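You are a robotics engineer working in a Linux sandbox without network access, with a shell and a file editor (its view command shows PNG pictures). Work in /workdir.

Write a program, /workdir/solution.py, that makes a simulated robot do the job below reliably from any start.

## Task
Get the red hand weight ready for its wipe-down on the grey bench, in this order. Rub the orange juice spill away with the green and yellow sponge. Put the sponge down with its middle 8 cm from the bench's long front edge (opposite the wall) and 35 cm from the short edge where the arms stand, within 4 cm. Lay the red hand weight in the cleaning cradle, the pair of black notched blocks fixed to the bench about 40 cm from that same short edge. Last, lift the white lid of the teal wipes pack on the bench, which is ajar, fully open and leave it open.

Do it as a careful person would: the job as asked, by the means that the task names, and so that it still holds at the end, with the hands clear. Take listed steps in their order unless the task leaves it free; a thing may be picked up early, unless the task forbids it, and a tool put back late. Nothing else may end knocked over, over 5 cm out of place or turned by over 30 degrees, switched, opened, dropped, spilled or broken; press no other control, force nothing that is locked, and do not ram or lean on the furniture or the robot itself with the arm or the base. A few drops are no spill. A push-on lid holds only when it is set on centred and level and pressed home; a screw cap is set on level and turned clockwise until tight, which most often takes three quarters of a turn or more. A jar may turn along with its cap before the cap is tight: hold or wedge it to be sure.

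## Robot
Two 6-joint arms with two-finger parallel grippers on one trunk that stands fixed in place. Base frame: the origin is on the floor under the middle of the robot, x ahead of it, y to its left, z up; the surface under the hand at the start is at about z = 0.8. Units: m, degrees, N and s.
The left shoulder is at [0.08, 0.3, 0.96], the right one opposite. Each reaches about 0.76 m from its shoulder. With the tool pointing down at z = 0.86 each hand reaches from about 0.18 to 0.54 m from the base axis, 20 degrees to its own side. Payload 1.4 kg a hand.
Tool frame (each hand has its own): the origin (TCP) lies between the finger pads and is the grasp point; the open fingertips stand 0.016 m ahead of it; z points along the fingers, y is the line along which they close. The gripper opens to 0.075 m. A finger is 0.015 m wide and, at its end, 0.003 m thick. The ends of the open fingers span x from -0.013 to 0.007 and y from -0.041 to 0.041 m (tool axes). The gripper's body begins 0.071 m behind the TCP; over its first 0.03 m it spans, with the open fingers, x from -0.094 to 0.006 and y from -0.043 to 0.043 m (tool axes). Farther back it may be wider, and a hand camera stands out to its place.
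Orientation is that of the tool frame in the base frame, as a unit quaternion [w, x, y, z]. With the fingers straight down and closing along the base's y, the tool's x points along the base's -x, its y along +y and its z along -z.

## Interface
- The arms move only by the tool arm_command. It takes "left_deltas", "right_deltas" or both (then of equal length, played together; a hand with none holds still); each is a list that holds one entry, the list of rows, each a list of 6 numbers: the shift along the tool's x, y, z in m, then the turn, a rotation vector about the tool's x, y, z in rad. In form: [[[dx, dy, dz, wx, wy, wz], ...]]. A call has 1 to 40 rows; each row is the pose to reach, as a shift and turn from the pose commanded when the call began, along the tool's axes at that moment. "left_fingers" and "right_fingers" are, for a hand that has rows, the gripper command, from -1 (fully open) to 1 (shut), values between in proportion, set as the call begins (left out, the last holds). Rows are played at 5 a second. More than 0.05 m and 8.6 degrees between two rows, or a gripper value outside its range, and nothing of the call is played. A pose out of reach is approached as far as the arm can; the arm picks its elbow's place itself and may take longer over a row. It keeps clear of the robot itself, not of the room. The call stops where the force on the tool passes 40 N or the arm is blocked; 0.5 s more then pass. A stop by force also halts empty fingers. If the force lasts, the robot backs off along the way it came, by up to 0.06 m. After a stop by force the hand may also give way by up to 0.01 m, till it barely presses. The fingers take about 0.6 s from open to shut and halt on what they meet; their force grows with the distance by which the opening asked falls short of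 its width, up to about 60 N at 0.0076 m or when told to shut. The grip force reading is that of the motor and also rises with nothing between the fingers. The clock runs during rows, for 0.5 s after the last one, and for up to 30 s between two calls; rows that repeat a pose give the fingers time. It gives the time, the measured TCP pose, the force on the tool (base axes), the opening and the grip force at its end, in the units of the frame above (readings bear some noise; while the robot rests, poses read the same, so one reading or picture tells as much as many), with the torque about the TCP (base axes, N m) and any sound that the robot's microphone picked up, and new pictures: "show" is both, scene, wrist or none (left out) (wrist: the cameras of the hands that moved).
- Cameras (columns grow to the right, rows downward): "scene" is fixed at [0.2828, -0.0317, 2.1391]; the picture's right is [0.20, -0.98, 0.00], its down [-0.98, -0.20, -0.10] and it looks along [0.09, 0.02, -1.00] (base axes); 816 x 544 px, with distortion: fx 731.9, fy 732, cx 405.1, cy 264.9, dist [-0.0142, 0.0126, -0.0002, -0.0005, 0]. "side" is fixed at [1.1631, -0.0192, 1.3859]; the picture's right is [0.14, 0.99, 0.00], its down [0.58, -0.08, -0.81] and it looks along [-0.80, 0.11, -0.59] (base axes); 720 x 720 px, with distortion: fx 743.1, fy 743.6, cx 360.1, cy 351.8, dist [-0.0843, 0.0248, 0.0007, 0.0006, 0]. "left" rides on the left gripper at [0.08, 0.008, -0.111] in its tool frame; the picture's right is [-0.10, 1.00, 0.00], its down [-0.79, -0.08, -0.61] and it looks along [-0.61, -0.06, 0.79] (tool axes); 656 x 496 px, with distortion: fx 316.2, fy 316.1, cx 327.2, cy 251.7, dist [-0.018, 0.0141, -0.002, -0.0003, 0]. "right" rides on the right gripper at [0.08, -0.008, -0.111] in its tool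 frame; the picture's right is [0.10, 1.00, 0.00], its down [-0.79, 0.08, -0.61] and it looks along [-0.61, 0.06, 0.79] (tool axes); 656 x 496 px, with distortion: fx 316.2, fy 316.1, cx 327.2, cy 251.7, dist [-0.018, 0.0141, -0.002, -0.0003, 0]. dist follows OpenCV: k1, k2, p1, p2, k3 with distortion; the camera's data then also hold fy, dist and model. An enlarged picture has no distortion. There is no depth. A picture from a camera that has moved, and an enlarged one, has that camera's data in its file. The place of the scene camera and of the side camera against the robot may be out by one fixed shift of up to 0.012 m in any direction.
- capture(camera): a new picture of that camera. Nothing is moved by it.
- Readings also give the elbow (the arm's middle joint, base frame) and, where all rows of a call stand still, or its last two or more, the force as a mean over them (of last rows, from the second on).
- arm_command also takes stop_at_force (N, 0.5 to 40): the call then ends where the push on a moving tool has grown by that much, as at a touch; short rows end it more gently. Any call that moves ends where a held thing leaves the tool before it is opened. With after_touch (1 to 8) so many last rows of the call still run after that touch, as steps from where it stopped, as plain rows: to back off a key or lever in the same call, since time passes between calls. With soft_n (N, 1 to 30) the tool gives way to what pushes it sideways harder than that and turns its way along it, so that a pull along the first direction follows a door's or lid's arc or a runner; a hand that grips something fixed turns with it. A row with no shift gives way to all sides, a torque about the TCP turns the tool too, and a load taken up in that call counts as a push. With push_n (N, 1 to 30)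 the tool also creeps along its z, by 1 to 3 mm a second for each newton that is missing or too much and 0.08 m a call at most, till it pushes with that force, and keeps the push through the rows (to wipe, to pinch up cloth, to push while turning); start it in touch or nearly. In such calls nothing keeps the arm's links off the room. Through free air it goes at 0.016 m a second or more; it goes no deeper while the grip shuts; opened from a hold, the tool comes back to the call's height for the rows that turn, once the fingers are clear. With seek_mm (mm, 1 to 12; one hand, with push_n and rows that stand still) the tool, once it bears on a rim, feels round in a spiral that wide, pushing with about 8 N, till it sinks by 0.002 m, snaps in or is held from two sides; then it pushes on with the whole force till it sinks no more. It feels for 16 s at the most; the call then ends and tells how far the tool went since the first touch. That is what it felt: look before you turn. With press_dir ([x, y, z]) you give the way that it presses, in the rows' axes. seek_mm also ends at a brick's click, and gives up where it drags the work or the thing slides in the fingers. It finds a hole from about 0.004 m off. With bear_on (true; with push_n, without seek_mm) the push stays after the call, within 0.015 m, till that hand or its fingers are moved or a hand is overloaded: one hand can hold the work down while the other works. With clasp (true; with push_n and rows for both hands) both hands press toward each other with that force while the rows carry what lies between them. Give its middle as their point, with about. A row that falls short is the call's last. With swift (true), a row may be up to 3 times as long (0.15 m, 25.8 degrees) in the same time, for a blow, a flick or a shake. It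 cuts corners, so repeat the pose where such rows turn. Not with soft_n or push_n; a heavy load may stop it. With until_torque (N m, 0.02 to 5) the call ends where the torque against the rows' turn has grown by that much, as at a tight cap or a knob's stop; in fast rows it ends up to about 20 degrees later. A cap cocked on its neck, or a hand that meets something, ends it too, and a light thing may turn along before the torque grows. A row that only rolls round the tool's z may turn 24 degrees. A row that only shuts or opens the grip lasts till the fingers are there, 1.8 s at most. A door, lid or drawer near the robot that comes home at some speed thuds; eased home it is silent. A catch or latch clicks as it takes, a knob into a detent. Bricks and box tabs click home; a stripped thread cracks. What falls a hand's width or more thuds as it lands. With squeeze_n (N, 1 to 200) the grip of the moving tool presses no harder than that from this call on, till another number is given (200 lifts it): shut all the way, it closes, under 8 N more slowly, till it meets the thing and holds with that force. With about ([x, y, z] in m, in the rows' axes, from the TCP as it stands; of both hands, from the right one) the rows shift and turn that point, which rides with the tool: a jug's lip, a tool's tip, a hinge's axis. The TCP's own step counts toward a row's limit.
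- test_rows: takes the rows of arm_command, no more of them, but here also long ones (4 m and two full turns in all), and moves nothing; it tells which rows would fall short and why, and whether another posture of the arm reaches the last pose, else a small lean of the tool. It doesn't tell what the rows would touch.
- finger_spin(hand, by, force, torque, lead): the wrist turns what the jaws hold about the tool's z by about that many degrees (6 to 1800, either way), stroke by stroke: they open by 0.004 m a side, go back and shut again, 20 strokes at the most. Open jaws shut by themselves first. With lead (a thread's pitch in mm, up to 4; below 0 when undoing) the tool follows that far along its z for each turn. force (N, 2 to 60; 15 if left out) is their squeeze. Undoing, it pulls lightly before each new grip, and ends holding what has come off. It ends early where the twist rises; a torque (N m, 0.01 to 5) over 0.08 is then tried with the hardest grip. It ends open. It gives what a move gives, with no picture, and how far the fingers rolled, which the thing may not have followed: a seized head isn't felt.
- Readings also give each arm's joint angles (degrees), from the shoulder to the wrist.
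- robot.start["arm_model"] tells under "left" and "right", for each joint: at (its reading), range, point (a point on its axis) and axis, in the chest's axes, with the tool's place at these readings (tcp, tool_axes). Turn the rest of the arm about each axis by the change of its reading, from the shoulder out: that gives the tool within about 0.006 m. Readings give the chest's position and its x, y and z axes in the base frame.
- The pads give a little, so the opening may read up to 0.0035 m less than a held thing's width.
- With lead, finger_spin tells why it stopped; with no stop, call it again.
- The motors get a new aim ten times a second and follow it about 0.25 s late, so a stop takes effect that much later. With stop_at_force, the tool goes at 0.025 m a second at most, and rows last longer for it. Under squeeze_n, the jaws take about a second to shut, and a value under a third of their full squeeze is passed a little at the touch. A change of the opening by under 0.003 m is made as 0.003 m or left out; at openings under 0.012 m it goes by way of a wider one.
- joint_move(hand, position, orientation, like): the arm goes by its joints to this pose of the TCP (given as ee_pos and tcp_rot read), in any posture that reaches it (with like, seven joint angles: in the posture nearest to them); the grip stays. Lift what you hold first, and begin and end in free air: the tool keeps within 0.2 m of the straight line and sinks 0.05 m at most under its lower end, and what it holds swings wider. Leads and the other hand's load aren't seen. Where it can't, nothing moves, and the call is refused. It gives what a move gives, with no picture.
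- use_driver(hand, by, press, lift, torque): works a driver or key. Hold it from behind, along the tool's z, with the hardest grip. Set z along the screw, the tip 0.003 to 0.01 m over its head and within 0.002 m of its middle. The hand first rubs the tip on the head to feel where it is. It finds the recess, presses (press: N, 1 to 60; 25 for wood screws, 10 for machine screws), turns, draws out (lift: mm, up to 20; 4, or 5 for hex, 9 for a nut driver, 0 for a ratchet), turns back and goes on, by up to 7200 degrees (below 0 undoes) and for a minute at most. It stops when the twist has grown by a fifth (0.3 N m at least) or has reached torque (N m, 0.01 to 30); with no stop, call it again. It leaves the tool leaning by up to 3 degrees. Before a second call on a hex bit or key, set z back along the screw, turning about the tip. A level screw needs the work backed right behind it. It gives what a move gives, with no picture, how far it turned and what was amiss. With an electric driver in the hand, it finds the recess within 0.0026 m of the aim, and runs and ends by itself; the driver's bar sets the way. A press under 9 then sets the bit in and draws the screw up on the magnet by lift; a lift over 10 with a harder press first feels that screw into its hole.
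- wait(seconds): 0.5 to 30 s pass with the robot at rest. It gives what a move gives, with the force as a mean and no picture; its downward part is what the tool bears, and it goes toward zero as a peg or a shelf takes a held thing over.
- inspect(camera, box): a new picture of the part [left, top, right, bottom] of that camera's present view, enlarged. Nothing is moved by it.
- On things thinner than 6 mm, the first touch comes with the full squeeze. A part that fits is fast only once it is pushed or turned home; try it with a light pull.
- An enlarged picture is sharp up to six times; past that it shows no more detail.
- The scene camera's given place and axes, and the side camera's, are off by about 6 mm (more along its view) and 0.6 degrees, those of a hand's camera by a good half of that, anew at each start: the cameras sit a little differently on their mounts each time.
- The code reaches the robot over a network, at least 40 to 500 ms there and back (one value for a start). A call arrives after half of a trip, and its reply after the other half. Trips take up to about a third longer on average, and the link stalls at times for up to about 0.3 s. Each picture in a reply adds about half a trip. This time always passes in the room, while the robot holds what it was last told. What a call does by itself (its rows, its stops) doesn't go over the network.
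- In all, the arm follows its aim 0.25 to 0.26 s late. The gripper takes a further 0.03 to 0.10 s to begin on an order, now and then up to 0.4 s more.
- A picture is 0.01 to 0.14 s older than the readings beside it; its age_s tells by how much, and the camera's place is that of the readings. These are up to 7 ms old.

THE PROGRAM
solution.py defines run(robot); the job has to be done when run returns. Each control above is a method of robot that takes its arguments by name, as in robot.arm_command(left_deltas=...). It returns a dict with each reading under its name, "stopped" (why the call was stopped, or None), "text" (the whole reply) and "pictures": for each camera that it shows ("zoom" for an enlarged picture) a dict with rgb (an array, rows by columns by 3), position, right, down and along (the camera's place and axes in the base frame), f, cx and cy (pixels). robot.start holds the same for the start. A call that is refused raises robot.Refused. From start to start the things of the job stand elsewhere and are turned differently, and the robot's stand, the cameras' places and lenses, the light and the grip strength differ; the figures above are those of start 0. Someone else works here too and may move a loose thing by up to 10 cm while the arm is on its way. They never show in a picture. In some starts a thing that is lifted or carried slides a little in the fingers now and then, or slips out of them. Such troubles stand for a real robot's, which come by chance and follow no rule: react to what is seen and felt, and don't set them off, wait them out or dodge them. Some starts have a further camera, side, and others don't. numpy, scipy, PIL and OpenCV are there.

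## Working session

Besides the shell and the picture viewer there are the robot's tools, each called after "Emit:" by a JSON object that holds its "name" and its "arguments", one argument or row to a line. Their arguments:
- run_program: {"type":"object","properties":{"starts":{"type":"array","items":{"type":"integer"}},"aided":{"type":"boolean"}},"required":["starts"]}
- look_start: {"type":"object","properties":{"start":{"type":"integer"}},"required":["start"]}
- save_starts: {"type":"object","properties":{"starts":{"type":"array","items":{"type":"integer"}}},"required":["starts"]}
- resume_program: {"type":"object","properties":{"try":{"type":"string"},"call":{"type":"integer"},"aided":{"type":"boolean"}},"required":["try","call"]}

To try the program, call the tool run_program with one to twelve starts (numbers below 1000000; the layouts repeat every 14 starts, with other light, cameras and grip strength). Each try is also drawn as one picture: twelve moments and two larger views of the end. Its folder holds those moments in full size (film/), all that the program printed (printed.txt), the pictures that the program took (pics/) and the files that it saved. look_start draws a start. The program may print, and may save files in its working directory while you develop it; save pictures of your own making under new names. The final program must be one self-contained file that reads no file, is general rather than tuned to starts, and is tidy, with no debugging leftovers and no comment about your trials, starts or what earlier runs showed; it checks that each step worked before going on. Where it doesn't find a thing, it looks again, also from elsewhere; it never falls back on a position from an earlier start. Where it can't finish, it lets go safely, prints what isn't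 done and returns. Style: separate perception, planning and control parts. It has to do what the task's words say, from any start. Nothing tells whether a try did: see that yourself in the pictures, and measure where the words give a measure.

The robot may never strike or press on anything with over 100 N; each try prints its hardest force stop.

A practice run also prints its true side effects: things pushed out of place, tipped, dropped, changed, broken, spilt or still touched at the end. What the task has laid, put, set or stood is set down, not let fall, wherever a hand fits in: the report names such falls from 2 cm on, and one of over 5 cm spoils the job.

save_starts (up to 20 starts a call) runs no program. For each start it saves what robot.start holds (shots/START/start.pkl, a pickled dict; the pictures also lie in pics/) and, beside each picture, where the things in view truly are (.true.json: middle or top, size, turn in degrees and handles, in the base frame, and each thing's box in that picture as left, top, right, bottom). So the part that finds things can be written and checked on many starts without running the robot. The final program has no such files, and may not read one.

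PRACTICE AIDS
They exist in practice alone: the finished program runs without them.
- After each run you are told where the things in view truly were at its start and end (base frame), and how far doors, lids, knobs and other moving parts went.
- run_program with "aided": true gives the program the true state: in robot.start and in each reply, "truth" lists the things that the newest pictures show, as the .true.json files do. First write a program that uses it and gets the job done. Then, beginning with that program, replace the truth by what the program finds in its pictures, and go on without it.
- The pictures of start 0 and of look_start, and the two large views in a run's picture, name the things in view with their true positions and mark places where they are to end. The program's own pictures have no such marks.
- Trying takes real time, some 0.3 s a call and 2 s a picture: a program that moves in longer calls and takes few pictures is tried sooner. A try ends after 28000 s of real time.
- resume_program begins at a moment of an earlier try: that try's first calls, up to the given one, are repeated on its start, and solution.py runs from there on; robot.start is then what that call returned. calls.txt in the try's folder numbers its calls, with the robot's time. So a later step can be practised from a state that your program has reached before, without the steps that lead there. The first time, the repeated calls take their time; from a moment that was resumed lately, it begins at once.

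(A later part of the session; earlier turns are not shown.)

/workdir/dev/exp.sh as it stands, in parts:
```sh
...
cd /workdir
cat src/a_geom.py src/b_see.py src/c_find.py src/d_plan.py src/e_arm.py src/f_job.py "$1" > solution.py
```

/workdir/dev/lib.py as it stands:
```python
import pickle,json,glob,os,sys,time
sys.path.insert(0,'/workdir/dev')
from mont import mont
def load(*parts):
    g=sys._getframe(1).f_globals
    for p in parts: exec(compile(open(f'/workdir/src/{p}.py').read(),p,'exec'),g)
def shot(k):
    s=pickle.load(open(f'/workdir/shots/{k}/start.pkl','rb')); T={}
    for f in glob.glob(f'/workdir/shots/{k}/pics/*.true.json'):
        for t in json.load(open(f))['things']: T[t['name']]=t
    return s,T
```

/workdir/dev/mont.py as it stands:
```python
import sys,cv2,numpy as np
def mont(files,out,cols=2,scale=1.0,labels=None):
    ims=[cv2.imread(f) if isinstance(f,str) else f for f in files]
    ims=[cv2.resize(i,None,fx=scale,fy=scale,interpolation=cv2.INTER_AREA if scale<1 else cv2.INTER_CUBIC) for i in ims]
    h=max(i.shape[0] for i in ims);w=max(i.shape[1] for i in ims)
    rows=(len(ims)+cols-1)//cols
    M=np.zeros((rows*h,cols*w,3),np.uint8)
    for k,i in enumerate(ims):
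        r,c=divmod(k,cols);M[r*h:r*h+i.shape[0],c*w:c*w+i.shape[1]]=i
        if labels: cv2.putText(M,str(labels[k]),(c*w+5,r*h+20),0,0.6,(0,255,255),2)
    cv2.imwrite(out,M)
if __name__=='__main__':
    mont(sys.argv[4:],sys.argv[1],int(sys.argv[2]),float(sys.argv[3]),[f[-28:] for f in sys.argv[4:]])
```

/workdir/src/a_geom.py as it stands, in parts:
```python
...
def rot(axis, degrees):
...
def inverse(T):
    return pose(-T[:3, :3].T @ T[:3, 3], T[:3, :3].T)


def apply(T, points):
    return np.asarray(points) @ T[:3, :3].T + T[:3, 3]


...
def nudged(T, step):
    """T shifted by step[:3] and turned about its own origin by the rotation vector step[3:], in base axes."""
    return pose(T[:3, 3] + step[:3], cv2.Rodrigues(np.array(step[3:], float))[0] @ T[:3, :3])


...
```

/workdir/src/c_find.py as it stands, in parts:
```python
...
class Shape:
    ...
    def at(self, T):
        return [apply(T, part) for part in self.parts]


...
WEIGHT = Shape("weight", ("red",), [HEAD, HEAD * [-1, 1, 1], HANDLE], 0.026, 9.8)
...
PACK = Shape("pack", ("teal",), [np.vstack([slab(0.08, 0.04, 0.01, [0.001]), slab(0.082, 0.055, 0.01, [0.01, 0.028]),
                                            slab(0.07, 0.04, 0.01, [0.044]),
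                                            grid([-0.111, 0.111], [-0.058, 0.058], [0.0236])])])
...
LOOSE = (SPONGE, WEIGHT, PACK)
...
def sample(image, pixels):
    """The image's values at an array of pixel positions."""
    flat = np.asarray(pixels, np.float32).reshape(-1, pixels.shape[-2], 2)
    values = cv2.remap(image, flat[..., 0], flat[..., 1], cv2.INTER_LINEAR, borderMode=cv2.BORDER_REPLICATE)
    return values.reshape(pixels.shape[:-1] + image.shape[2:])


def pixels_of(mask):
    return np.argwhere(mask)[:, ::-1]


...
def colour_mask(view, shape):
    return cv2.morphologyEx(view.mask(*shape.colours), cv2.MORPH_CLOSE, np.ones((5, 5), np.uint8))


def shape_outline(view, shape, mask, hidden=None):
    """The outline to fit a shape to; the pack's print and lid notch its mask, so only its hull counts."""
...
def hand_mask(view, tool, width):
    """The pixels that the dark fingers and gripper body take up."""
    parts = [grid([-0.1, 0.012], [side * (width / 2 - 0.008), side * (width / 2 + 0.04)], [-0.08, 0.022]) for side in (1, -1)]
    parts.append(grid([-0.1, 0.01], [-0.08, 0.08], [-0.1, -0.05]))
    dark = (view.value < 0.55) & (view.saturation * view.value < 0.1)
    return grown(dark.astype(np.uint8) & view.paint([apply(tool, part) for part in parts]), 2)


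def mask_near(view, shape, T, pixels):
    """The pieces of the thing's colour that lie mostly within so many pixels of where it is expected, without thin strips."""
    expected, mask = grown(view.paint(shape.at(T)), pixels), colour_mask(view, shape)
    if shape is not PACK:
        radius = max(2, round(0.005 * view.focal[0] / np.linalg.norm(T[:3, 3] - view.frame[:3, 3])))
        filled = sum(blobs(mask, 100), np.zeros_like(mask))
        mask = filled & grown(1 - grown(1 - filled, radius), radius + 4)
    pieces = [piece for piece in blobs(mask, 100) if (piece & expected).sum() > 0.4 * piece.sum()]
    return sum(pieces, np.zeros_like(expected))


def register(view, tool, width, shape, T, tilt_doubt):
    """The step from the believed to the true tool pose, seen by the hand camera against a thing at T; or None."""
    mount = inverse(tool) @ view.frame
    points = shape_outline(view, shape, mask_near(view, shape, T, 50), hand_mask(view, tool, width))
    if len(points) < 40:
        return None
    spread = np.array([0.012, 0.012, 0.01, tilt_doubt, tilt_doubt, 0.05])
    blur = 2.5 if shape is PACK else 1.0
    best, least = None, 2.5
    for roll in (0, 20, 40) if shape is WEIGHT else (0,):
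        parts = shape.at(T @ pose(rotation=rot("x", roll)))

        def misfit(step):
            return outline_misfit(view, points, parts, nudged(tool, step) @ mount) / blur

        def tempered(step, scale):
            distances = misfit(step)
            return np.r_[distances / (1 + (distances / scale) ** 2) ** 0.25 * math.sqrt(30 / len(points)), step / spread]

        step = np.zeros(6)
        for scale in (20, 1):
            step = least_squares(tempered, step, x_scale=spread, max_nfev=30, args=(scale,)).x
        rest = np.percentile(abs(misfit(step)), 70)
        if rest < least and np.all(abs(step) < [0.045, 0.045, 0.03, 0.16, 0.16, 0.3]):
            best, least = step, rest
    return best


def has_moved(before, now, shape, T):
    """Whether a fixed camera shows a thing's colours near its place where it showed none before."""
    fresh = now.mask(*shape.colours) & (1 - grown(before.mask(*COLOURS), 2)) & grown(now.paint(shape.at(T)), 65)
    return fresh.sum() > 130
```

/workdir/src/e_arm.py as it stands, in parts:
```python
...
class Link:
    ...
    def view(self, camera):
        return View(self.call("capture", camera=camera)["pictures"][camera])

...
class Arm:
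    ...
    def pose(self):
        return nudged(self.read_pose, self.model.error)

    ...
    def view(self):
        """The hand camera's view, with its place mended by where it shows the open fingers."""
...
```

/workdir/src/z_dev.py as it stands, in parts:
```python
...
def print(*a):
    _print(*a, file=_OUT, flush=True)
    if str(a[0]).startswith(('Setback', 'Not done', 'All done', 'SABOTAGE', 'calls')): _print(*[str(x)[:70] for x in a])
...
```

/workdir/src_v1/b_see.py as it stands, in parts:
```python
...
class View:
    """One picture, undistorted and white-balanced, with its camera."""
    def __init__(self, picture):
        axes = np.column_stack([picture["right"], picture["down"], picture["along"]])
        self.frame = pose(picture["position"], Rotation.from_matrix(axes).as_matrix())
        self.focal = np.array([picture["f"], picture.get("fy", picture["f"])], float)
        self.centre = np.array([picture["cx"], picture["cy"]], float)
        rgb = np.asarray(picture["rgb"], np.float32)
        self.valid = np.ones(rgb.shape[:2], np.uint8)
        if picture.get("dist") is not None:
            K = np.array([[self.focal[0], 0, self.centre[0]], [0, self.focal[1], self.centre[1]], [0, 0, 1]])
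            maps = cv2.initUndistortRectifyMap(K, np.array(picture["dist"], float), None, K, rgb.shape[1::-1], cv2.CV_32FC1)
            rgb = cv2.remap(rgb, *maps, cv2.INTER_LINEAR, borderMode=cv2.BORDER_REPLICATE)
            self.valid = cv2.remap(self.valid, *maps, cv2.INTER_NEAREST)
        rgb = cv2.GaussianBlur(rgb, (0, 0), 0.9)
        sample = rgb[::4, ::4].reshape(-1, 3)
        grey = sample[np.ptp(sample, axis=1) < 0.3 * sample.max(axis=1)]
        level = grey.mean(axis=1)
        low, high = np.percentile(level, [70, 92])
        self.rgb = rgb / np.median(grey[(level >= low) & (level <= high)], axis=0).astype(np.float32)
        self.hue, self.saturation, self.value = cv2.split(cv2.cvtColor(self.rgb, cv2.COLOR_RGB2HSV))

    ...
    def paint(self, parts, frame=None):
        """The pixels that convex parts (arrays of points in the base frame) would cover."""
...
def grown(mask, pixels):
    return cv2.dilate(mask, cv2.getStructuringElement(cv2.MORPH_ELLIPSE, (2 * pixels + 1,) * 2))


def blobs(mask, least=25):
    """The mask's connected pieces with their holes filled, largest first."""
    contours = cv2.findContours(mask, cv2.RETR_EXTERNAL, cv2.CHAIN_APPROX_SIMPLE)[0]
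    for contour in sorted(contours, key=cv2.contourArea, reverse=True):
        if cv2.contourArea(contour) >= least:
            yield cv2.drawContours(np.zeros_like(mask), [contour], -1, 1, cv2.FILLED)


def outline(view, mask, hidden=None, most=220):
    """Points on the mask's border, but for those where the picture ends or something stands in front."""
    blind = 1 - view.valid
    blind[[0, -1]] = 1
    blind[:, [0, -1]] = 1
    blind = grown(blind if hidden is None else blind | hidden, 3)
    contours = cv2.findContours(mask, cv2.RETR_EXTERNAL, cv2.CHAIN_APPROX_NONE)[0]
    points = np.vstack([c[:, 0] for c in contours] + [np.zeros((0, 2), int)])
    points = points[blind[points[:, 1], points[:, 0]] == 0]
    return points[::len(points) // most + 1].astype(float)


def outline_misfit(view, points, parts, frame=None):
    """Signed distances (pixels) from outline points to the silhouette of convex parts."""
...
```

```bash
cd /workdir; cp src/c_find.py dev/c_old.py; python3 - <<'E'
s=open('src/c_find.py').read()
a=s.index('def register('); b=s.index('def has_moved(')
new='''def register(view, tool, width, shape, T, tilt_doubt):
    """The step from the believed to the true tool pose, seen by the hand camera against a thing at T; or None.

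    Outline points far from the silhouette lose their say step by step; a fit counts by how much of the silhouette shows."""
    mount, hand = inverse(tool) @ view.frame, hand_mask(view, tool, width)
    mask = mask_near(view, shape, T, 50)
    points = shape_outline(view, shape, mask, hand)
    if len(points) < 40:
        return None
    from_border = cv2.distanceTransform(1 - cv2.morphologyEx(mask, cv2.MORPH_GRADIENT, np.ones((3, 3))), cv2.DIST_L2, 3)
    spread = np.array([0.012, 0.012, 0.01, tilt_doubt, tilt_doubt, 0.05])
    blur = 2.5 if shape is PACK else 1.0
    best, most = None, LEAST_SHOWN
    for roll, scales in itertools.product((0, 20, 40) if shape is WEIGHT else (0,), ((40, 12, 4), (12, 4))):
        parts = shape.at(T @ pose(rotation=rot("x", roll)))

        def tempered(step, scale):
            distances = outline_misfit(view, points, parts, nudged(tool, step) @ mount) / blur
            return np.r_[distances / np.hypot(1, distances / scale) * math.sqrt(20 / len(points)), step / spread]

        step = np.zeros(6)
        for scale in scales:
            step = least_squares(tempered, step, x_scale=spread, max_nfev=20, args=(scale,)).x
        silhouette = outline(view, view.paint(parts, nudged(tool, step) @ mount), hand)
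        shown = np.mean(1 / (1 + (sample(from_border, silhouette) / (2 * blur)) ** 2)) if len(silhouette) > 40 else 0
        INFO.append((roll, scales, round(float(shown), 2)))
        if shown > most and np.all(abs(step) < [0.045, 0.045, 0.03, 0.16, 0.16, 0.3]):
            best, most = step, shown
    return best


LEAST_SHOWN = 0.3
INFO = []


'''
open('src/c_find.py','w').write(s[:a]+new+s[b:])
E
cat > dev/treg.py <<'E'
from lib import *
load('a_geom','b_see','c_find','d_plan')
S={s.name:s for s in LOOSE}; rows=[]
def tips(e,step): return apply(inverse(e['T'])@nudged(e['tool'],step),[0,0,0.016])*1000
for f in sorted(glob.glob('regset/*.pkl'))[int(sys.argv[1])::int(sys.argv[2])]:
    for e in pickle.load(open(f,'rb')):
        v=View(e['pic']); v.frame=e['frame']; INFO.clear(); t=time.time()
        step=register(v,e['tool'],e['width'],S[e['shape']],e['T'],e['doubt']); t=time.time()-t
        sh=max([i[2] for i in INFO],default=0)
        d=None if step is None or e['step'] is None else tips(e,step)-tips(e,e['step'])
        rows.append((e['shape'],sh,t,np.nan if d is None else np.linalg.norm(d)))
        if d is None or abs(d).max()>2 or sh<0.7: print(e['run'],e['n'],e['shape'],'shown',sh,'old',e['step'] is not None,'new',None if step is None else ((step[:3]*1000).round(1),np.degrees(step[3:]).round(1)),'d',None if d is None else d.round(1))
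for n in S:
    a=np.array([r[1:] for r in rows if r[0]==n]); print(n,len(a),np.nanpercentile(a,[0,10,50,90,100],axis=0).T.round(2).tolist())
E
cd dev; export OMP_NUM_THREADS=1; python3 treg.py 0 2 > /tmp/a.txt & python3 treg.py 1 2 > /tmp/b.txt; wait; cat /tmp/a.txt /tmp/b.txt | cut -c1-200
```

```text
014_start5 88 pack shown 0.61 old True new (array([ 7.9,  8.2, -5.4]), array([ 1.3, -0.1, -0.8])) d [-0.5 -0.1  0. ]
014_start5 92 pack shown 0.61 old True new (array([ 1.1, -0.7, -0.6]), array([0.3, 0.2, 0.7])) d [0.8 0.7 0.4]
015_start2 74 pack shown 0.61 old True new (array([ 5.9, -2.3, -2.9]), array([-0.2,  0.7,  0. ])) d [1.3 1.  0.9]
015_start2 78 pack shown 0.57 old True new (array([ 1.9, -1.5,  0.6]), array([0.2, 0.1, 0.2])) d [0.5 0.5 0.2]
015_start7 52 pack shown 0.62 old True new (array([ 6.3, -5.7, -6.3]), array([-0.5,  0.3,  1.1])) d [0.2 0.3 0.1]
015_start7 55 pack shown 0.61 old True new (array([ 0.5, -2.8, -0.3]), array([-0.2,  0.3,  0.1])) d [0.1 0.2 0.1]
017_start6 22 sponge shown 0.73 old True new (array([  2.2,  26. , -26.5]), array([-0.6,  2.4, -0.9])) d [ 3.1 -0.9 -1.5]
017_start6 25 sponge shown 0.73 old True new (array([-1.7, -3. ,  1.9]), array([1.2, 1.5, 2. ])) d [-2.4 -0.2 -0.9]
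018_start11 68 pack shown 0.62 old True new (array([11.8,  9.7,  1.7]), array([ 2. ,  0. , -1.6])) d [-0.5 -0.1 -0.1]
018_start11 72 pack shown 0.66 old True new (array([-1.8,  1.3, -1. ]), array([-0.3, -0.9, -0.8])) d [ 0.  -0.6 -0.4]
018_start8 70 pack shown 0.6 old True new (array([ 6.5,  6.1, -2.3]), array([0.5, 0. , 0.6])) d [-0.1 -0.2 -0.1]
018_start8 73 pack shown 0.6 old True new (array([ 1.5, -1.8, -0.7]), array([ 0.1, -0. ,  0.3])) d [0.3 0.5 0.3]
021_start14 56 pack shown 0.65 old True new (array([12.7,  1.3, -4.3]), array([ 0.1,  0.4, -1. ])) d [0.9 1.  1. ]
021_start14 59 pack shown 0.64 old True new (array([-0.1, -0.4, -0.8]), array([0.3, 0.1, 0.6])) d [-0.   0.1  0.1]
021_start16 79 pack shown 0.6 old True new (array([ 9.6, -3.6, -2.8]), array([ 0. ,  0.3, -0.1])) d [0.5 0.1 0. ]
021_start16 83 pack shown 0.6 old True new (array([-0.2, -0.9, -0.1]), array([0.1, 0.1, 0.4])) d [-0.2  0.2  0.2]
021_start18 54 pack shown 0.61 old True new (array([13.1,  4.1, -2.5]), array([ 0.7,  0.5, -1. ])) d [0.2 0.1 0.1]
021_start18 57 pack shown 0.62 old True new (array([ 1. , -1.3,  2.1]), array([0.2, 0.4, 0.5])) d [0.3 0.2 0.1]
021_start20 83 pack shown 0.63 old True new (array([ 8.2,  6.3, -3.7]), array([ 0.9, -0.5, -1.1])) d [-0.4 -0.2 -0.1]
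021_start20 87 pack shown 0.63 old True new (array([ 0.6, -0.6, -0.9]), array([ 0.1, -0.2,  0.4])) d [-0.1  0.3  0.1]
021_start22 70 pack shown 0.62 old True new (array([5.5, 4.8, 0.4]), array([-0.4, -0.4,  0.5])) d [ 0.7  0.2 -0. ]
021_start24 90 pack shown 0.63 old True new (array([14. , 12.1, -9.7]), array([ 1.2, -0.3, -0.8])) d [-0.8  0.1 -0.1]
021_start24 93 pack shown 0.65 old True new (array([-1.5, -0.7, -0.1]), array([-0.2, -0.7, -0.4])) d [-0.2 -0.4 -0. ]
022_start26 81 pack shown 0.63 old True new (array([10.2, 10.5, -5.4]), array([ 1.4,  0. , -0.1])) d [-0.5 -0.1 -0. ]
022_start26 85 pack shown 0.65 old True new (array([-1.6,  1.1,  0. ]), array([-0. , -0.7, -0.4])) d [ 0.2 -0.3 -0.1]
022_start26 98 pack shown 0.65 old True new (array([ 0.7,  0. , -1.5]), array([-0.2, -0.4, -0.4])) d [0.1 0.2 0.1]
022_start28 51 sponge shown 0.72 old True new (array([-0.3, -1.3,  1.8]), array([-0. , -0.3,  0.1])) d [-7.1 -1.7 -4.8]
022_start28 57 sponge shown 0.74 old True new (array([0. , 0.5, 2.5]), array([-0. , -0.5,  0. ])) d [-6.3 -1.5 -4.3]
022_start28 64 sponge shown 0.75 old True new (array([0.3, 1.4, 2.5]), array([-0.2, -0.6,  0.2])) d [-6.8 -1.5 -4.7]
022_start28 139 weight shown 0.77 old False new (array([ 4.7, -3.5,  0.5]), array([-1.4, -1.6,  0.7])) d None
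022_start28 146 weight shown 0.78 old False new (array([ 4.4, -2.9, -0.1]), array([-1.4, -1.6,  0.9])) d None
022_start28 153 weight shown 0.76 old False new (array([ 4.2, -3.6,  0. ]), array([-1.5, -1.6,  0.6])) d None
022_start28 160 weight shown 0.77 old False new (array([ 4.2, -4.1, -0.1]), array([-1.5, -1.8,  0.6])) d None
022_start28 167 weight shown 0.76 old False new (array([ 3.8, -4.2,  0. ]), array([-1.4, -1.7,  0.7])) d None
022_start28 174 weight shown 0.75 old False new (array([ 4.5, -4.8,  0.5]), array([-1.4, -1.5,  0.7])) d None
024_start43 7 sponge shown 1.0 old False new (array([ 6.1, -4. , -9.7]), array([ 1.3, -2.5, -1.5])) d None
024_start43 13 sponge shown 1.0 old False new (array([  6.1,  -3.6, -10.5]), array([ 1.5, -2.6, -1.3])) d None
024_start43 19 sponge shown 1.0 old False new (array([ 5.6, -3.3, -9.7]), array([ 1.4, -2.5, -1.3])) d None
024_start43 25 sponge shown 0.99 old False new (array([  6.3,  -3.3, -10.3]), array([ 1.2, -2.4, -1.5])) d None
024_start43 31 sponge shown 1.0 old False new (array([  6.2,  -3.1, -10.4]), array([ 1.3, -2.6, -1.5])) d None
024_start43 37 sponge shown 1.0 old False new (array([  6.5,  -3.2, -10.4]), array([ 1.3, -2.7, -1.6])) d None
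024_start43 43 sponge shown 1.0 old False new (array([  5.9,  -3.7, -10.3]), array([ 1.4, -2.6, -1.5])) d None
024_start43 49 sponge shown 1.0 old False new (array([  6.1,  -3.7, -10.2]), array([ 1.2, -2.6, -1.3])) d None
024_start43 55 sponge shown 1.0 old False new (array([ 6. , -3.5, -9.8]), array([ 1.4, -2.5, -1.4])) d None
sponge 84 [[0.72, 0.88, 0.99, 1.0, 1.0], [0.16, 0.22, 0.25, 0.43, 0.48], [0.01, 0.04, 0.14, 0.44, 8.79]]
weight 57 [[0.75, 0.85, 0.97, 0.99, 1.0], [0.82, 1.03, 1.36, 1.7, 1.87], [0.02, 0.04, 0.12, 0.38, 2.92]]
pack 24 [[0.57, 0.6, 0.62, 0.65, 0.66], [0.14, 0.18, 0.23, 0.26, 0.34], [0.17, 0.24, 0.46, 1.03, 1.92]]
014_start8 8 weight shown 0.98 old True new (array([-9.3, -8.6, 10.9]), array([-2.6, -3.3, -1.5])) d [-5.6  2.9 -2.2]
014_start8 73 pack shown 0.61 old True new (array([8.2, 2.4, 1.1]), array([-0.2,  0.3,  1. ])) d [0.8 0.3 0.2]
014_start8 76 pack shown 0.62 old True new (array([-0.7,  0.1,  0.8]), array([-0.1,  0.1, -0.1])) d [0.6 0.1 0.2]
015_start12 69 pack shown 0.61 old True new (array([14.2, 15.9, -7.2]), array([ 3.6, -0.4, -2.5])) d [-0.8 -0.4 -0.3]
015_start12 74 pack shown 0.66 old True new (array([-3.9,  1.4, -0.2]), array([-0.2, -0.4, -0.3])) d [ 0.9 -0.8 -0.6]
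015_start4 56 weight shown 0.88 old True new (array([ 16.4, -11.7,  -6.9]), array([-5. ,  1. , -0.5])) d [ 2.2  0.1 -2. ]
015_start4 77 pack shown 0.64 old True new (array([12.8,  4.9, -8.8]), array([ 0.5,  0. , -0.7])) d [-0.1  0.2  0. ]
015_start4 81 pack shown 0.63 old True new (array([1.1, 0.5, 0.6]), array([0.3, 0.2, 0.8])) d [0.2 0.3 0.3]
016_start6 7 sponge shown 1.0 old False new (array([  8.9, -14.3, -12.1]), array([-0.7,  1.6, -1.7])) d None
018_start10 126 pack shown 0.6 old True new (array([11. ,  9.8, -7.8]), array([ 1.4, -0.3, -0.3])) d [-0.3  0.1  0.1]
018_start10 129 pack shown 0.6 old True new (array([-0.1,  0.3,  0.3]), array([ 0.2, -0.2,  0.5])) d [0.6 0.2 0.1]
018_start6 73 pack shown 0.62 old True new (array([ 6.2,  6.7, -6.5]), array([ 0.9, -0.4, -0.4])) d [ 0.  0. -0.]
018_start6 76 pack shown 0.62 old True new (array([ 0.5, -1.3, -0.1]), array([ 0.5, -0.2,  0.6])) d [0.4 0.2 0.1]
020_start9 71 pack shown 0.61 old True new (array([ 9.4, -5.1, -3.7]), array([ 0. ,  0.8, -0.4])) d [0.4 0.2 0.3]
020_start9 74 pack shown 0.61 old True new (array([-0.1,  0.1,  0.8]), array([-0. ,  0.5, -0.1])) d [1.7 1.4 1.6]
021_start15 56 pack shown 0.63 old True new (array([ 8.1,  0. , -3.3]), array([-0.7,  0.8,  1.2])) d [0.5 0.5 0.4]
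021_start15 60 pack shown 0.63 old True new (array([-0.5,  0.8,  1.3]), array([-0.1,  0.5, -0. ])) d [0.7 0.4 0.5]
021_start17 52 pack shown 0.64 old True new (array([ 4.6, -1.3, -6.7]), array([-0.1,  0.4,  0.4])) d [-0.4 -0.4 -0.1]
021_start19 73 pack shown 0.64 old True new (array([10.9,  6.4, -6.6]), array([ 1. , -0.3, -0.6])) d [-0.4 -0.2 -0.2]
021_start19 76 pack shown 0.64 old True new (array([ 0.6, -1.6,  0.5]), array([ 0.2, -0. ,  0.4])) d [0.  0.2 0.1]
021_start21 53 pack shown 0.62 old True new (array([13.4, -9.8, -6.8]), array([-0.8, -0. ,  0.9])) d [ 0.1  0.1 -0.1]
021_start21 56 pack shown 0.6 old True new (array([ 0.9, -1.6, -0. ]), array([-0. ,  0.1,  0.3])) d [0.2 0.1 0. ]
021_start23 71 pack shown 0.62 old True new (array([10.2,  1.9, -4.7]), array([ 0.4,  0.1, -0.6])) d [-0.3 -0.1 -0. ]
021_start23 74 pack shown 0.63 old True new (array([ 0.5, -0.7,  0.1]), array([0.2, 0.2, 0.4])) d [0.  0.2 0.1]
021_start25 69 pack shown 0.62 old True new (array([10.2, 11.5,  3.3]), array([ 2.4, -0.4, -1.5])) d [-0.5  0.   0. ]
021_start25 72 pack shown 0.64 old True new (array([-0.4, -0.6, -0.5]), array([ 0.1, -0.1, -0.1])) d [ 0.2  0.  -0.1]
022_start36 139 pack shown 0.62 old True new (array([13.9,  7.7, -8.3]), array([-0.3,  0.4,  2.4])) d [0.1 0.1 0.1]
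022_start36 143 pack shown 0.61 old True new (array([ 0.3, -0.2, -1.1]), array([0. , 0. , 0.2])) d [0.3 0.3 0.1]
022_start36 158 pack shown 0.62 old True new (array([-0.6, -0.2,  0.2]), array([ 0. ,  0. , -0.2])) d [0.2 0.5 0.3]
024_start45 35 weight shown 0.64 old False new (array([ -5.1, -12.8,  16.7]), array([-0.5, -3. ,  2.3])) d None
024_start45 42 weight shown 0.98 old False new (array([-0.7,  7.7,  4.3]), array([ 1.1, -3.2,  1.1])) d None
024_start45 49 weight shown 0.62 old False new (array([ -2. , -11.1,   8.5]), array([3.6, 0.4, 0.1])) d None
024_start45 56 weight shown 0.82 old False new (array([12.8, -3.7,  4.6]), array([5.6, 6. , 0.3])) d None
024_start45 63 weight shown 0.89 old False new (array([18.3, -4.3,  2.6]), array([6.7, 8.5, 0.3])) d None
024_start45 70 weight shown 0.57 old False new (array([ -4.5, -17.8,  20.8]), array([-0.2, -2.1,  2.4])) d None
024_start45 98 pack shown 0.62 old True new (array([ 4.6,  0.2, -5.6]), array([-0.1,  0.6,  0.7])) d [-0.1  0.1  0.1]
sponge 79 [[0.85, 0.96, 0.99, 1.0, 1.0], [0.15, 0.2, 0.24, 0.29, 0.41], [0.02, 0.04, 0.15, 0.36, 1.15]]
weight 72 [[0.57, 0.89, 0.97, 0.98, 0.99], [0.65, 1.03, 1.37, 1.78, 2.48], [0.01, 0.03, 0.12, 0.59, 6.68]]
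pack 27 [[0.6, 0.61, 0.62, 0.64, 0.66], [0.13, 0.15, 0.21, 0.26, 0.42], [0.04, 0.18, 0.46, 0.94, 2.75]]
```

```bash
cd /workdir; python3 - <<'E'
s=open('src/c_find.py').read()
a=s.index('def mask_near('); b=s.index('def has_moved(')
new='''def mask_near(view, shape, T, pixels):
    """The pieces of the thing's colour that lie mostly within so many pixels of where it is expected, without thin strips."""
    expected, mask = grown(view.paint(shape.at(T)), pixels), colour_mask(view, shape)
    if shape is not PACK:
        radius = max(2, round(0.005 * view.focal[0] / np.linalg.norm(T[:3, 3] - view.frame[:3, 3])))
        filled = sum(blobs(mask, 100), np.zeros_like(mask))
        mask = filled & grown(1 - grown(1 - filled, radius), radius + 4)
    pieces = [piece for piece in blobs(mask, 100) if (piece & expected).sum() > 0.4 * piece.sum()]
    return np.max([sealed(view, piece) for piece in pieces] + [np.zeros_like(mask)], axis=0)


def sealed(view, piece):
    """The piece with those holes filled that the picture's edge has cut open, such as lettering."""
    hull = cv2.fillConvexPoly(np.zeros_like(piece), cv2.convexHull(pixels_of(piece)), 1)
    return next(blobs(piece | hull & grown(view.beyond, 2)))


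def register(view, tool, width, shape, T, tilt_doubt):
    """The step from the believed to the true tool pose, seen by the hand camera against a thing at T; or None.

    Outline points far from the silhouette lose their say step by step; a fit counts by how much of the silhouette shows."""
    mount, hand = inverse(tool) @ view.frame, hand_mask(view, tool, width)
    mask = mask_near(view, shape, T, 50)
    points = shape_outline(view, shape, mask, hand)
    if len(points) < 40:
        return None
    from_border = cv2.distanceTransform(1 - cv2.morphologyEx(mask, cv2.MORPH_GRADIENT, np.ones((3, 3))), cv2.DIST_L2, 3)
    spread = np.array([0.012, 0.012, 0.01, tilt_doubt, tilt_doubt, 0.05])
    blur = 2.5 if shape is PACK else 1.0
    best, most = None, LEAST_SHOWN
    for roll, scales in itertools.product((0, 20, 40) if shape is WEIGHT else (0,), SCALES):
        parts = shape.at(T @ pose(rotation=rot("x", roll)))

        def tempered(step, scale):
            distances = outline_misfit(view, points, parts, nudged(tool, step) @ mount) / blur
            return np.r_[distances / np.hypot(1, distances / scale) * math.sqrt(20 / len(points)), step / spread]

        step = np.zeros(6)
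        for scale in scales:
            step = least_squares(tempered, step, x_scale=spread, max_nfev=20, args=(scale,)).x
        silhouette = outline(view, view.paint(parts, nudged(tool, step) @ mount), hand)
        shown = np.mean(1 / (1 + (sample(from_border, silhouette) / (2 * blur)) ** 2)) if len(silhouette) > 40 else 0
        INFO.append((roll, scales, round(float(shown), 2)))
        if shown > most and np.all(abs(step) < [0.045, 0.045, 0.03, 0.16, 0.16, 0.3]):
            best, most = step, shown
    return best


LEAST_SHOWN = 0.3
SCALES = ((40, 12, 4), (12, 4))
INFO = []


'''
open('src/c_find.py','w').write(s[:a]+new+s[b:])
s=open('src/b_see.py').read()
s=s.replace('''        self.valid = np.ones(rgb.shape[:2], np.uint8)
''','''        valid = np.ones(rgb.shape[:2], np.uint8)
''').replace('''            self.valid = cv2.remap(self.valid, *maps, cv2.INTER_NEAREST)
''','''            valid = cv2.remap(valid, *maps, cv2.INTER_NEAREST)
        self.valid, self.beyond = valid, 1 - np.pad(valid[1:-1, 1:-1], 1)
''').replace('''    blind = 1 - view.valid
    blind[[0, -1]] = 1
    blind[:, [0, -1]] = 1
    blind = grown(blind if hidden is None else blind | hidden, 3)
''','''    blind = grown(view.beyond if hidden is None else view.beyond | hidden, 3)
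''')
open('src/b_see.py','w').write(s)
E
cat > dev/treg2.py <<'E'
from lib import *
load('a_geom','b_see','c_find','d_plan')
if len(sys.argv)>3: exec(sys.argv[3])
S={s.name:s for s in LOOSE}; rows=[]; rng=np.random.default_rng(0)
def tips(e,tool,step): return apply(inverse(e['T'])@nudged(tool,step),[0,0,0.016])*1000
for f in sorted(glob.glob('regset/*.pkl'))[int(sys.argv[1])::int(sys.argv[2])]:
    for e in pickle.load(open(f,'rb')):
        if e['doubt']<0.03: continue
        v=View(e['pic']); v.frame=e['frame']; INFO.clear(); sh=S[e['shape']]
        step=register(v,e['tool'],e['width'],sh,e['T'],e['doubt'])
        s0=max([i[2] for i in INFO],default=0)
        if step is None or s0<0.8 and sh is not PACK: print('base',e['run'],e['n'],s0)
        if step is None: continue
        true=nudged(e['tool'],step); mount=inverse(e['tool'])@e['frame']
        for k in range(4):
            err=rng.normal(size=6)*[.011,.011,.009,.045,.045,.045]
            tool=nudged(true,err); v.frame=tool@mount; INFO.clear()
            st=register(v,tool,e['width'],sh,e['T'],e['doubt']); s1=max([i[2] for i in INFO],default=0)
            d=np.full(3,np.inf) if st is None else tips(e,tool,st)-tips(e,e['tool'],step)
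            rows.append((e['shape'],s1,np.linalg.norm(d)))
            if abs(d).max()>8 or s1<s0-0.12: print(e['run'],e['n'],e['shape'],s0,s1,(err[:3]*1000).round(),np.degrees(err[3:]).round(),'d',d.round(1))
for n in S:
    a=np.array([r[1:] for r in rows if r[0]==n])
    if len(a): print(n,len(a),np.nanpercentile(np.minimum(a,99),[0,10,50,90,100],axis=0).T.round(2).tolist())
E
cd dev; export OMP_NUM_THREADS=1; python3 treg2.py 0 2 > /tmp/a.txt & python3 treg2.py 1 2 > /tmp/b.txt; wait; cat /tmp/a.txt /tmp/b.txt | cut -c1-200
```

```text
021_start14 7 sponge 0.99 0.99 [13.  7.  5.] [-10.   1.  -0.] d [inf inf inf]
024_start43 7 sponge 1.0 0.66 [-13. -12. -15.] [ 3.  1. -5.] d [inf inf inf]
024_start43 13 sponge 1.0 0.66 [-7. -7. -6.] [-4.  2. -1.] d [inf inf inf]
024_start43 19 sponge 1.0 0.67 [-13. -19. -10.] [ 4. -0. -1.] d [inf inf inf]
024_start43 31 sponge 1.0 0.67 [ -5. -10.  -5.] [-2. -0. -0.] d [-12.9   6.6 -25.1]
sponge 76 [[0.66, 0.98, 1.0, 1.0, 1.0], [0.11, 0.28, 0.72, 2.19, 99.0]]
weight 80 [[0.94, 0.95, 0.98, 0.99, 1.0], [0.06, 0.14, 0.64, 1.89, 2.68]]
sponge 40 [[0.9, 0.98, 1.0, 1.0, 1.0], [0.04, 0.21, 0.54, 1.5, 1.91]]
weight 128 [[0.86, 0.95, 0.98, 0.99, 0.99], [0.08, 0.21, 0.73, 2.1, 4.31]]
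```

```bash
cd /workdir; python3 - <<'E'
s=open('src/c_find.py').read()
a=s.index('def register('); b=s.index('def has_moved(')
new='''def register(view, tool, width, shape, T, tilt_doubt):
    """The step from the believed to the true tool pose, seen by the hand camera against a thing at T; or None.

    Outline points far from the silhouette lose their say stage by stage; a fit counts by how much of the silhouette shows."""
    mount, hand = inverse(tool) @ view.frame, hand_mask(view, tool, width)
    mask = mask_near(view, shape, T, 50)
    whole, main = (shape_outline(view, shape, part, hand) for part in (mask, next(blobs(mask), mask)))
    if len(main) < 40:
        return None
    from_border = cv2.distanceTransform(1 - cv2.morphologyEx(mask, cv2.MORPH_GRADIENT, np.ones((3, 3))), cv2.DIST_L2, 3)
    spread = np.array([0.012, 0.012, 0.01, tilt_doubt, tilt_doubt, 0.05])
    blur, most = (2.5, 0.45) if shape is PACK else (1.0, 0.65)
    best = None
    for roll, first in itertools.product((0, 20, 40) if shape is WEIGHT else (0,), (40, 12)):
        parts = shape.at(T @ pose(rotation=rot("x", roll)))

        def tempered(step, points, scale):
            distances = outline_misfit(view, points, parts, nudged(tool, step) @ mount) / blur
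            return np.r_[distances / np.hypot(1, distances / scale) * math.sqrt(20 / len(points)), step / spread]

        step = np.zeros(6)
        for stage in ((main, first), (main, first / 3), (whole, 4)):
            step = least_squares(tempered, step, x_scale=spread, max_nfev=20, args=stage).x
        silhouette = outline(view, view.paint(parts, nudged(tool, step) @ mount), hand)
        shown = np.mean(1 / (1 + (sample(from_border, silhouette) / (2 * blur)) ** 2)) if len(silhouette) > 40 else 0
        INFO.append((roll, first, round(float(shown), 2)))
        if shown > most and np.all(abs(step) < [0.045, 0.045, 0.035, 0.18, 0.18, 0.3]):
            best, most = step, shown
    return best


INFO = []


'''
open('src/c_find.py','w').write(s[:a]+new+s[b:])
E
cd dev; sed -i "s/if e\['doubt'\]<0.03: continue/if e['doubt']<0.03 and e['shape']!='pack': continue/; s/err=rng.normal(size=6)\*\[.011,.011,.009,.045,.045,.045\]/err=rng.normal(size=6)*[.011,.011,.009,e['doubt']*.9,e['doubt']*.9,.045]/" treg2.py; export OMP_NUM_THREADS=1; python3 treg2.py 0 2 > /tmp/a.txt & python3 treg2.py 1 2 > /tmp/b.txt; wait; cat /tmp/a.txt /tmp/b.txt | cut -c1-200; sed -i "s/ or sh<0.7:/ or sh<(0.55 if e['shape']=='pack' else 0.8):/; s/if d is None or abs/if step is None or d is not None and abs/" treg.py;  python3 treg.py 0 2 > /tmp/a.txt & python3 treg.py 1 2 > /tmp/b.txt; wait; cat /tmp/a.txt /tmp/b.txt | cut -c1-200
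```

```text
015_start7 55 pack 0.61 0.6 [13.  7.  5.] [-4.  0. -0.] d [8.5 0.2 0.7]
021_start18 54 pack 0.61 0.58 [ -4. -13.   5.] [ 1. -1.  6.] d [-8.8 -2.2 -2.4]
021_start20 87 pack 0.63 0.65 [-8. 15.  5.] [-2.  1. -3.] d [8.8 2.6 3.2]
sponge 76 [[0.98, 0.99, 1.0, 1.0, 1.0], [0.13, 0.24, 0.67, 1.28, 2.15]]
weight 80 [[0.92, 0.95, 0.98, 0.99, 1.0], [0.06, 0.16, 0.71, 1.76, 5.93]]
pack 96 [[0.56, 0.59, 0.62, 0.66, 0.67], [0.31, 1.17, 3.38, 6.52, 9.76]]
021_start19 73 pack 0.64 0.66 [-8. 15.  5.] [-2.  1. -3.] d [8.2 1.4 2. ]
024_start45 49 weight 0.98 0.98 [13. -1.  1.] [-1.  5. -4.] d [ -0.1 -23.2  -4.9]
sponge 40 [[0.9, 0.98, 1.0, 1.0, 1.0], [0.24, 0.33, 0.76, 1.54, 3.13]]
weight 128 [[0.87, 0.95, 0.98, 0.99, 0.99], [0.05, 0.13, 0.59, 2.23, 23.7]]
pack 108 [[0.59, 0.6, 0.62, 0.64, 0.67], [0.32, 1.21, 2.9, 5.9, 8.51]]
017_start6 22 sponge shown 0.73 old True new (array([  2.2,  26. , -26.5]), array([-0.6,  2.4, -0.9])) d [ 3.1 -0.9 -1.5]
017_start6 25 sponge shown 0.73 old True new (array([-1.7, -3. ,  1.9]), array([1.2, 1.5, 2. ])) d [-2.4 -0.2 -0.9]
022_start28 51 sponge shown 0.72 old True new (array([-0.3, -1.3,  1.8]), array([-0. , -0.3,  0.1])) d [-7.1 -1.7 -4.8]
022_start28 57 sponge shown 0.74 old True new (array([0. , 0.5, 2.5]), array([-0. , -0.5,  0. ])) d [-6.3 -1.5 -4.3]
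022_start28 64 sponge shown 0.75 old True new (array([0.3, 1.4, 2.5]), array([-0.2, -0.6,  0.2])) d [-6.8 -1.5 -4.7]
022_start28 139 weight shown 0.77 old False new (array([ 4.7, -3.5,  0.5]), array([-1.4, -1.6,  0.7])) d None
022_start28 146 weight shown 0.78 old False new (array([ 4.4, -2.9, -0.1]), array([-1.4, -1.6,  0.9])) d None
022_start28 153 weight shown 0.76 old False new (array([ 4.2, -3.6,  0. ]), array([-1.5, -1.6,  0.6])) d None
022_start28 160 weight shown 0.77 old False new (array([ 4.2, -4.1, -0.1]), array([-1.5, -1.8,  0.6])) d None
022_start28 167 weight shown 0.76 old False new (array([ 3.8, -4.2,  0. ]), array([-1.4, -1.7,  0.7])) d None
022_start28 174 weight shown 0.75 old False new (array([ 4.5, -4.8,  0.5]), array([-1.4, -1.5,  0.7])) d None
sponge 84 [[0.72, 0.88, 0.99, 1.0, 1.0], [0.21, 0.23, 0.28, 0.39, 0.59], [0.01, 0.04, 0.14, 0.44, 8.79]]
weight 57 [[0.75, 0.85, 0.97, 0.99, 1.0], [0.96, 1.09, 1.49, 1.91, 2.06], [0.02, 0.04, 0.12, 0.38, 3.02]]
pack 24 [[0.57, 0.6, 0.62, 0.65, 0.66], [0.2, 0.22, 0.26, 0.28, 0.42], [0.17, 0.24, 0.46, 1.03, 1.92]]
014_start8 8 weight shown 0.98 old True new (array([-9.5, -8.7, 10.9]), array([-2.6, -3.4, -1.6])) d [-5.6  3.1 -2.2]
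015_start4 56 weight shown 0.88 old True new (array([ 16.4, -11.7,  -6.9]), array([-5. ,  1. , -0.5])) d [ 2.2  0.1 -2. ]
022_start36 7 weight shown 0.99 old True new (array([1.8, 0.9, 7.9]), array([-2.8, -3.6, -2.3])) d [-2.   0.8 -1.2]
sponge 79 [[0.85, 0.96, 0.99, 1.0, 1.0], [0.21, 0.23, 0.27, 0.35, 0.45], [0.02, 0.04, 0.15, 0.36, 1.15]]
weight 72 [[0.83, 0.93, 0.97, 0.98, 0.99], [1.06, 1.12, 1.48, 2.03, 2.43], [0.01, 0.03, 0.12, 0.58, 6.8]]
pack 27 [[0.6, 0.61, 0.62, 0.64, 0.66], [0.21, 0.22, 0.25, 0.28, 0.32], [0.04, 0.18, 0.46, 0.94, 2.75]]
```

```bash
cd /workdir/dev; grep -A14 "\[43\] approach" ../runs/022_start28/trace.txt | cut -c1-200; python3 showreg.py 022_start28 47 51 139 >/dev/null; cp /tmp/r.png /tmp/r1.png; python3 - <<'E'
import cv2
a=cv2.imread('/tmp/r1.png'); print(a.shape)
E
python3 showreg.py 017_start6 22 25 | cut -c1-100
```

```text
   [43] approach Plan(0.73 t0.0 l0.0) q [-9. 50. 69. 32.  1.  5.] tilt 30
   [46] misplacement (array([0.4, 1.6, 2.6]), array([-0.2,  0.4,  0. ])) tips [[24.7, -36.5, 24.5], [24.6, 38.3, 24.7]]
   [46] sight err [ -0.3   9.9 -11.1] [-1.9  0.7  2.2] mount [  82.     6.5 -112.3] bias [ 0.1  0.7 -1.2 -0.2  0.2  0.2]
   [51] misplacement (array([-6.9, -2.1,  7.1]), array([1.4, 2.6, 0.8])) tips [[5.9, -38.8, -5.2], [5.7, 36.0, -5.2]]
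   [54] misplacement (array([-0.4, -0.1, -0.8]), array([0.1, 0.1, 0.3])) tips [[21.9, -36.7, 22.8], [22.2, 38.1, 22.9]]
   [54] sight err [ -0.7   9.8 -11.8] [-1.9  0.8  2.5] mount [  82.     6.5 -112.3] bias [ 0.1 -0.1 -0.5  0.3  0.4  0.3]
   [57] misplacement (array([-5.8, -0.1,  7.2]), array([1.2, 2.1, 0.6])) tips [[5.4, -36.3, -4.2], [5.9, 38.5, -4.1]]
   [60] misplacement (array([-0.2, -2.1, -0. ]), array([-0.1,  0.1, -0.3])) tips [[26.0, -37.5, 22.9], [25.6, 37.3, 23.3]]
   [60] sight err [ -0.8   7.7 -11.9] [-2.   1.   2.2] mount [  82.     6.5 -112.3] bias [ 0.1 -0.3 -0.2  0.4  0.4  0.4]
   [64] misplacement (array([-6. ,  0.8,  7.6]), array([1.1, 2.2, 0.7])) tips [[6.3, -37.8, -3.7], [6.4, 37.0, -3.8]]
   [67] grasp p [0.602 0.226 0.825] F [-3.8, 0.5, 2.3] w 0.0389 g 6.7 off [1.4 0.6 2.2] [-0.2 -0.4  0.3]
[67|100s] wipe left 4
   [68] check_landed p [0.585 0.239 0.821] F [-1.5, 0.6, 5.4] w 0.0389 g 6.9 off [-2.3  0.9 -2.2] [-0.2  0.   0.5] q [-8. 45. 78. 26. -3. -1.]
   [69] slide p [0.587 0.235 0.822] F [6.7, -4.0, 3.7] w 0.0389 g 6.9 off [-0.4 -2.4 -1.1] [-0.7 -0.1 -0.2]
   [70] slide p [0.594 0.232 0.822] F [6.9, -3.6, 4.4] w 0.0389 g 7.0 off [ 0.1 -5.9 -1.5] [-0.8 -0.2 -0.3]
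(496, 1312, 3)
22 [ 0.00144737  0.02248278 -0.02500327  0.00378559  0.04787912  0.00675375] [ 0.00216522  0.0259921
25 [-0.00191714 -0.00025341  0.0028314   0.00825925  0.03291404  0.01738626] [-0.00173324 -0.0030174
```

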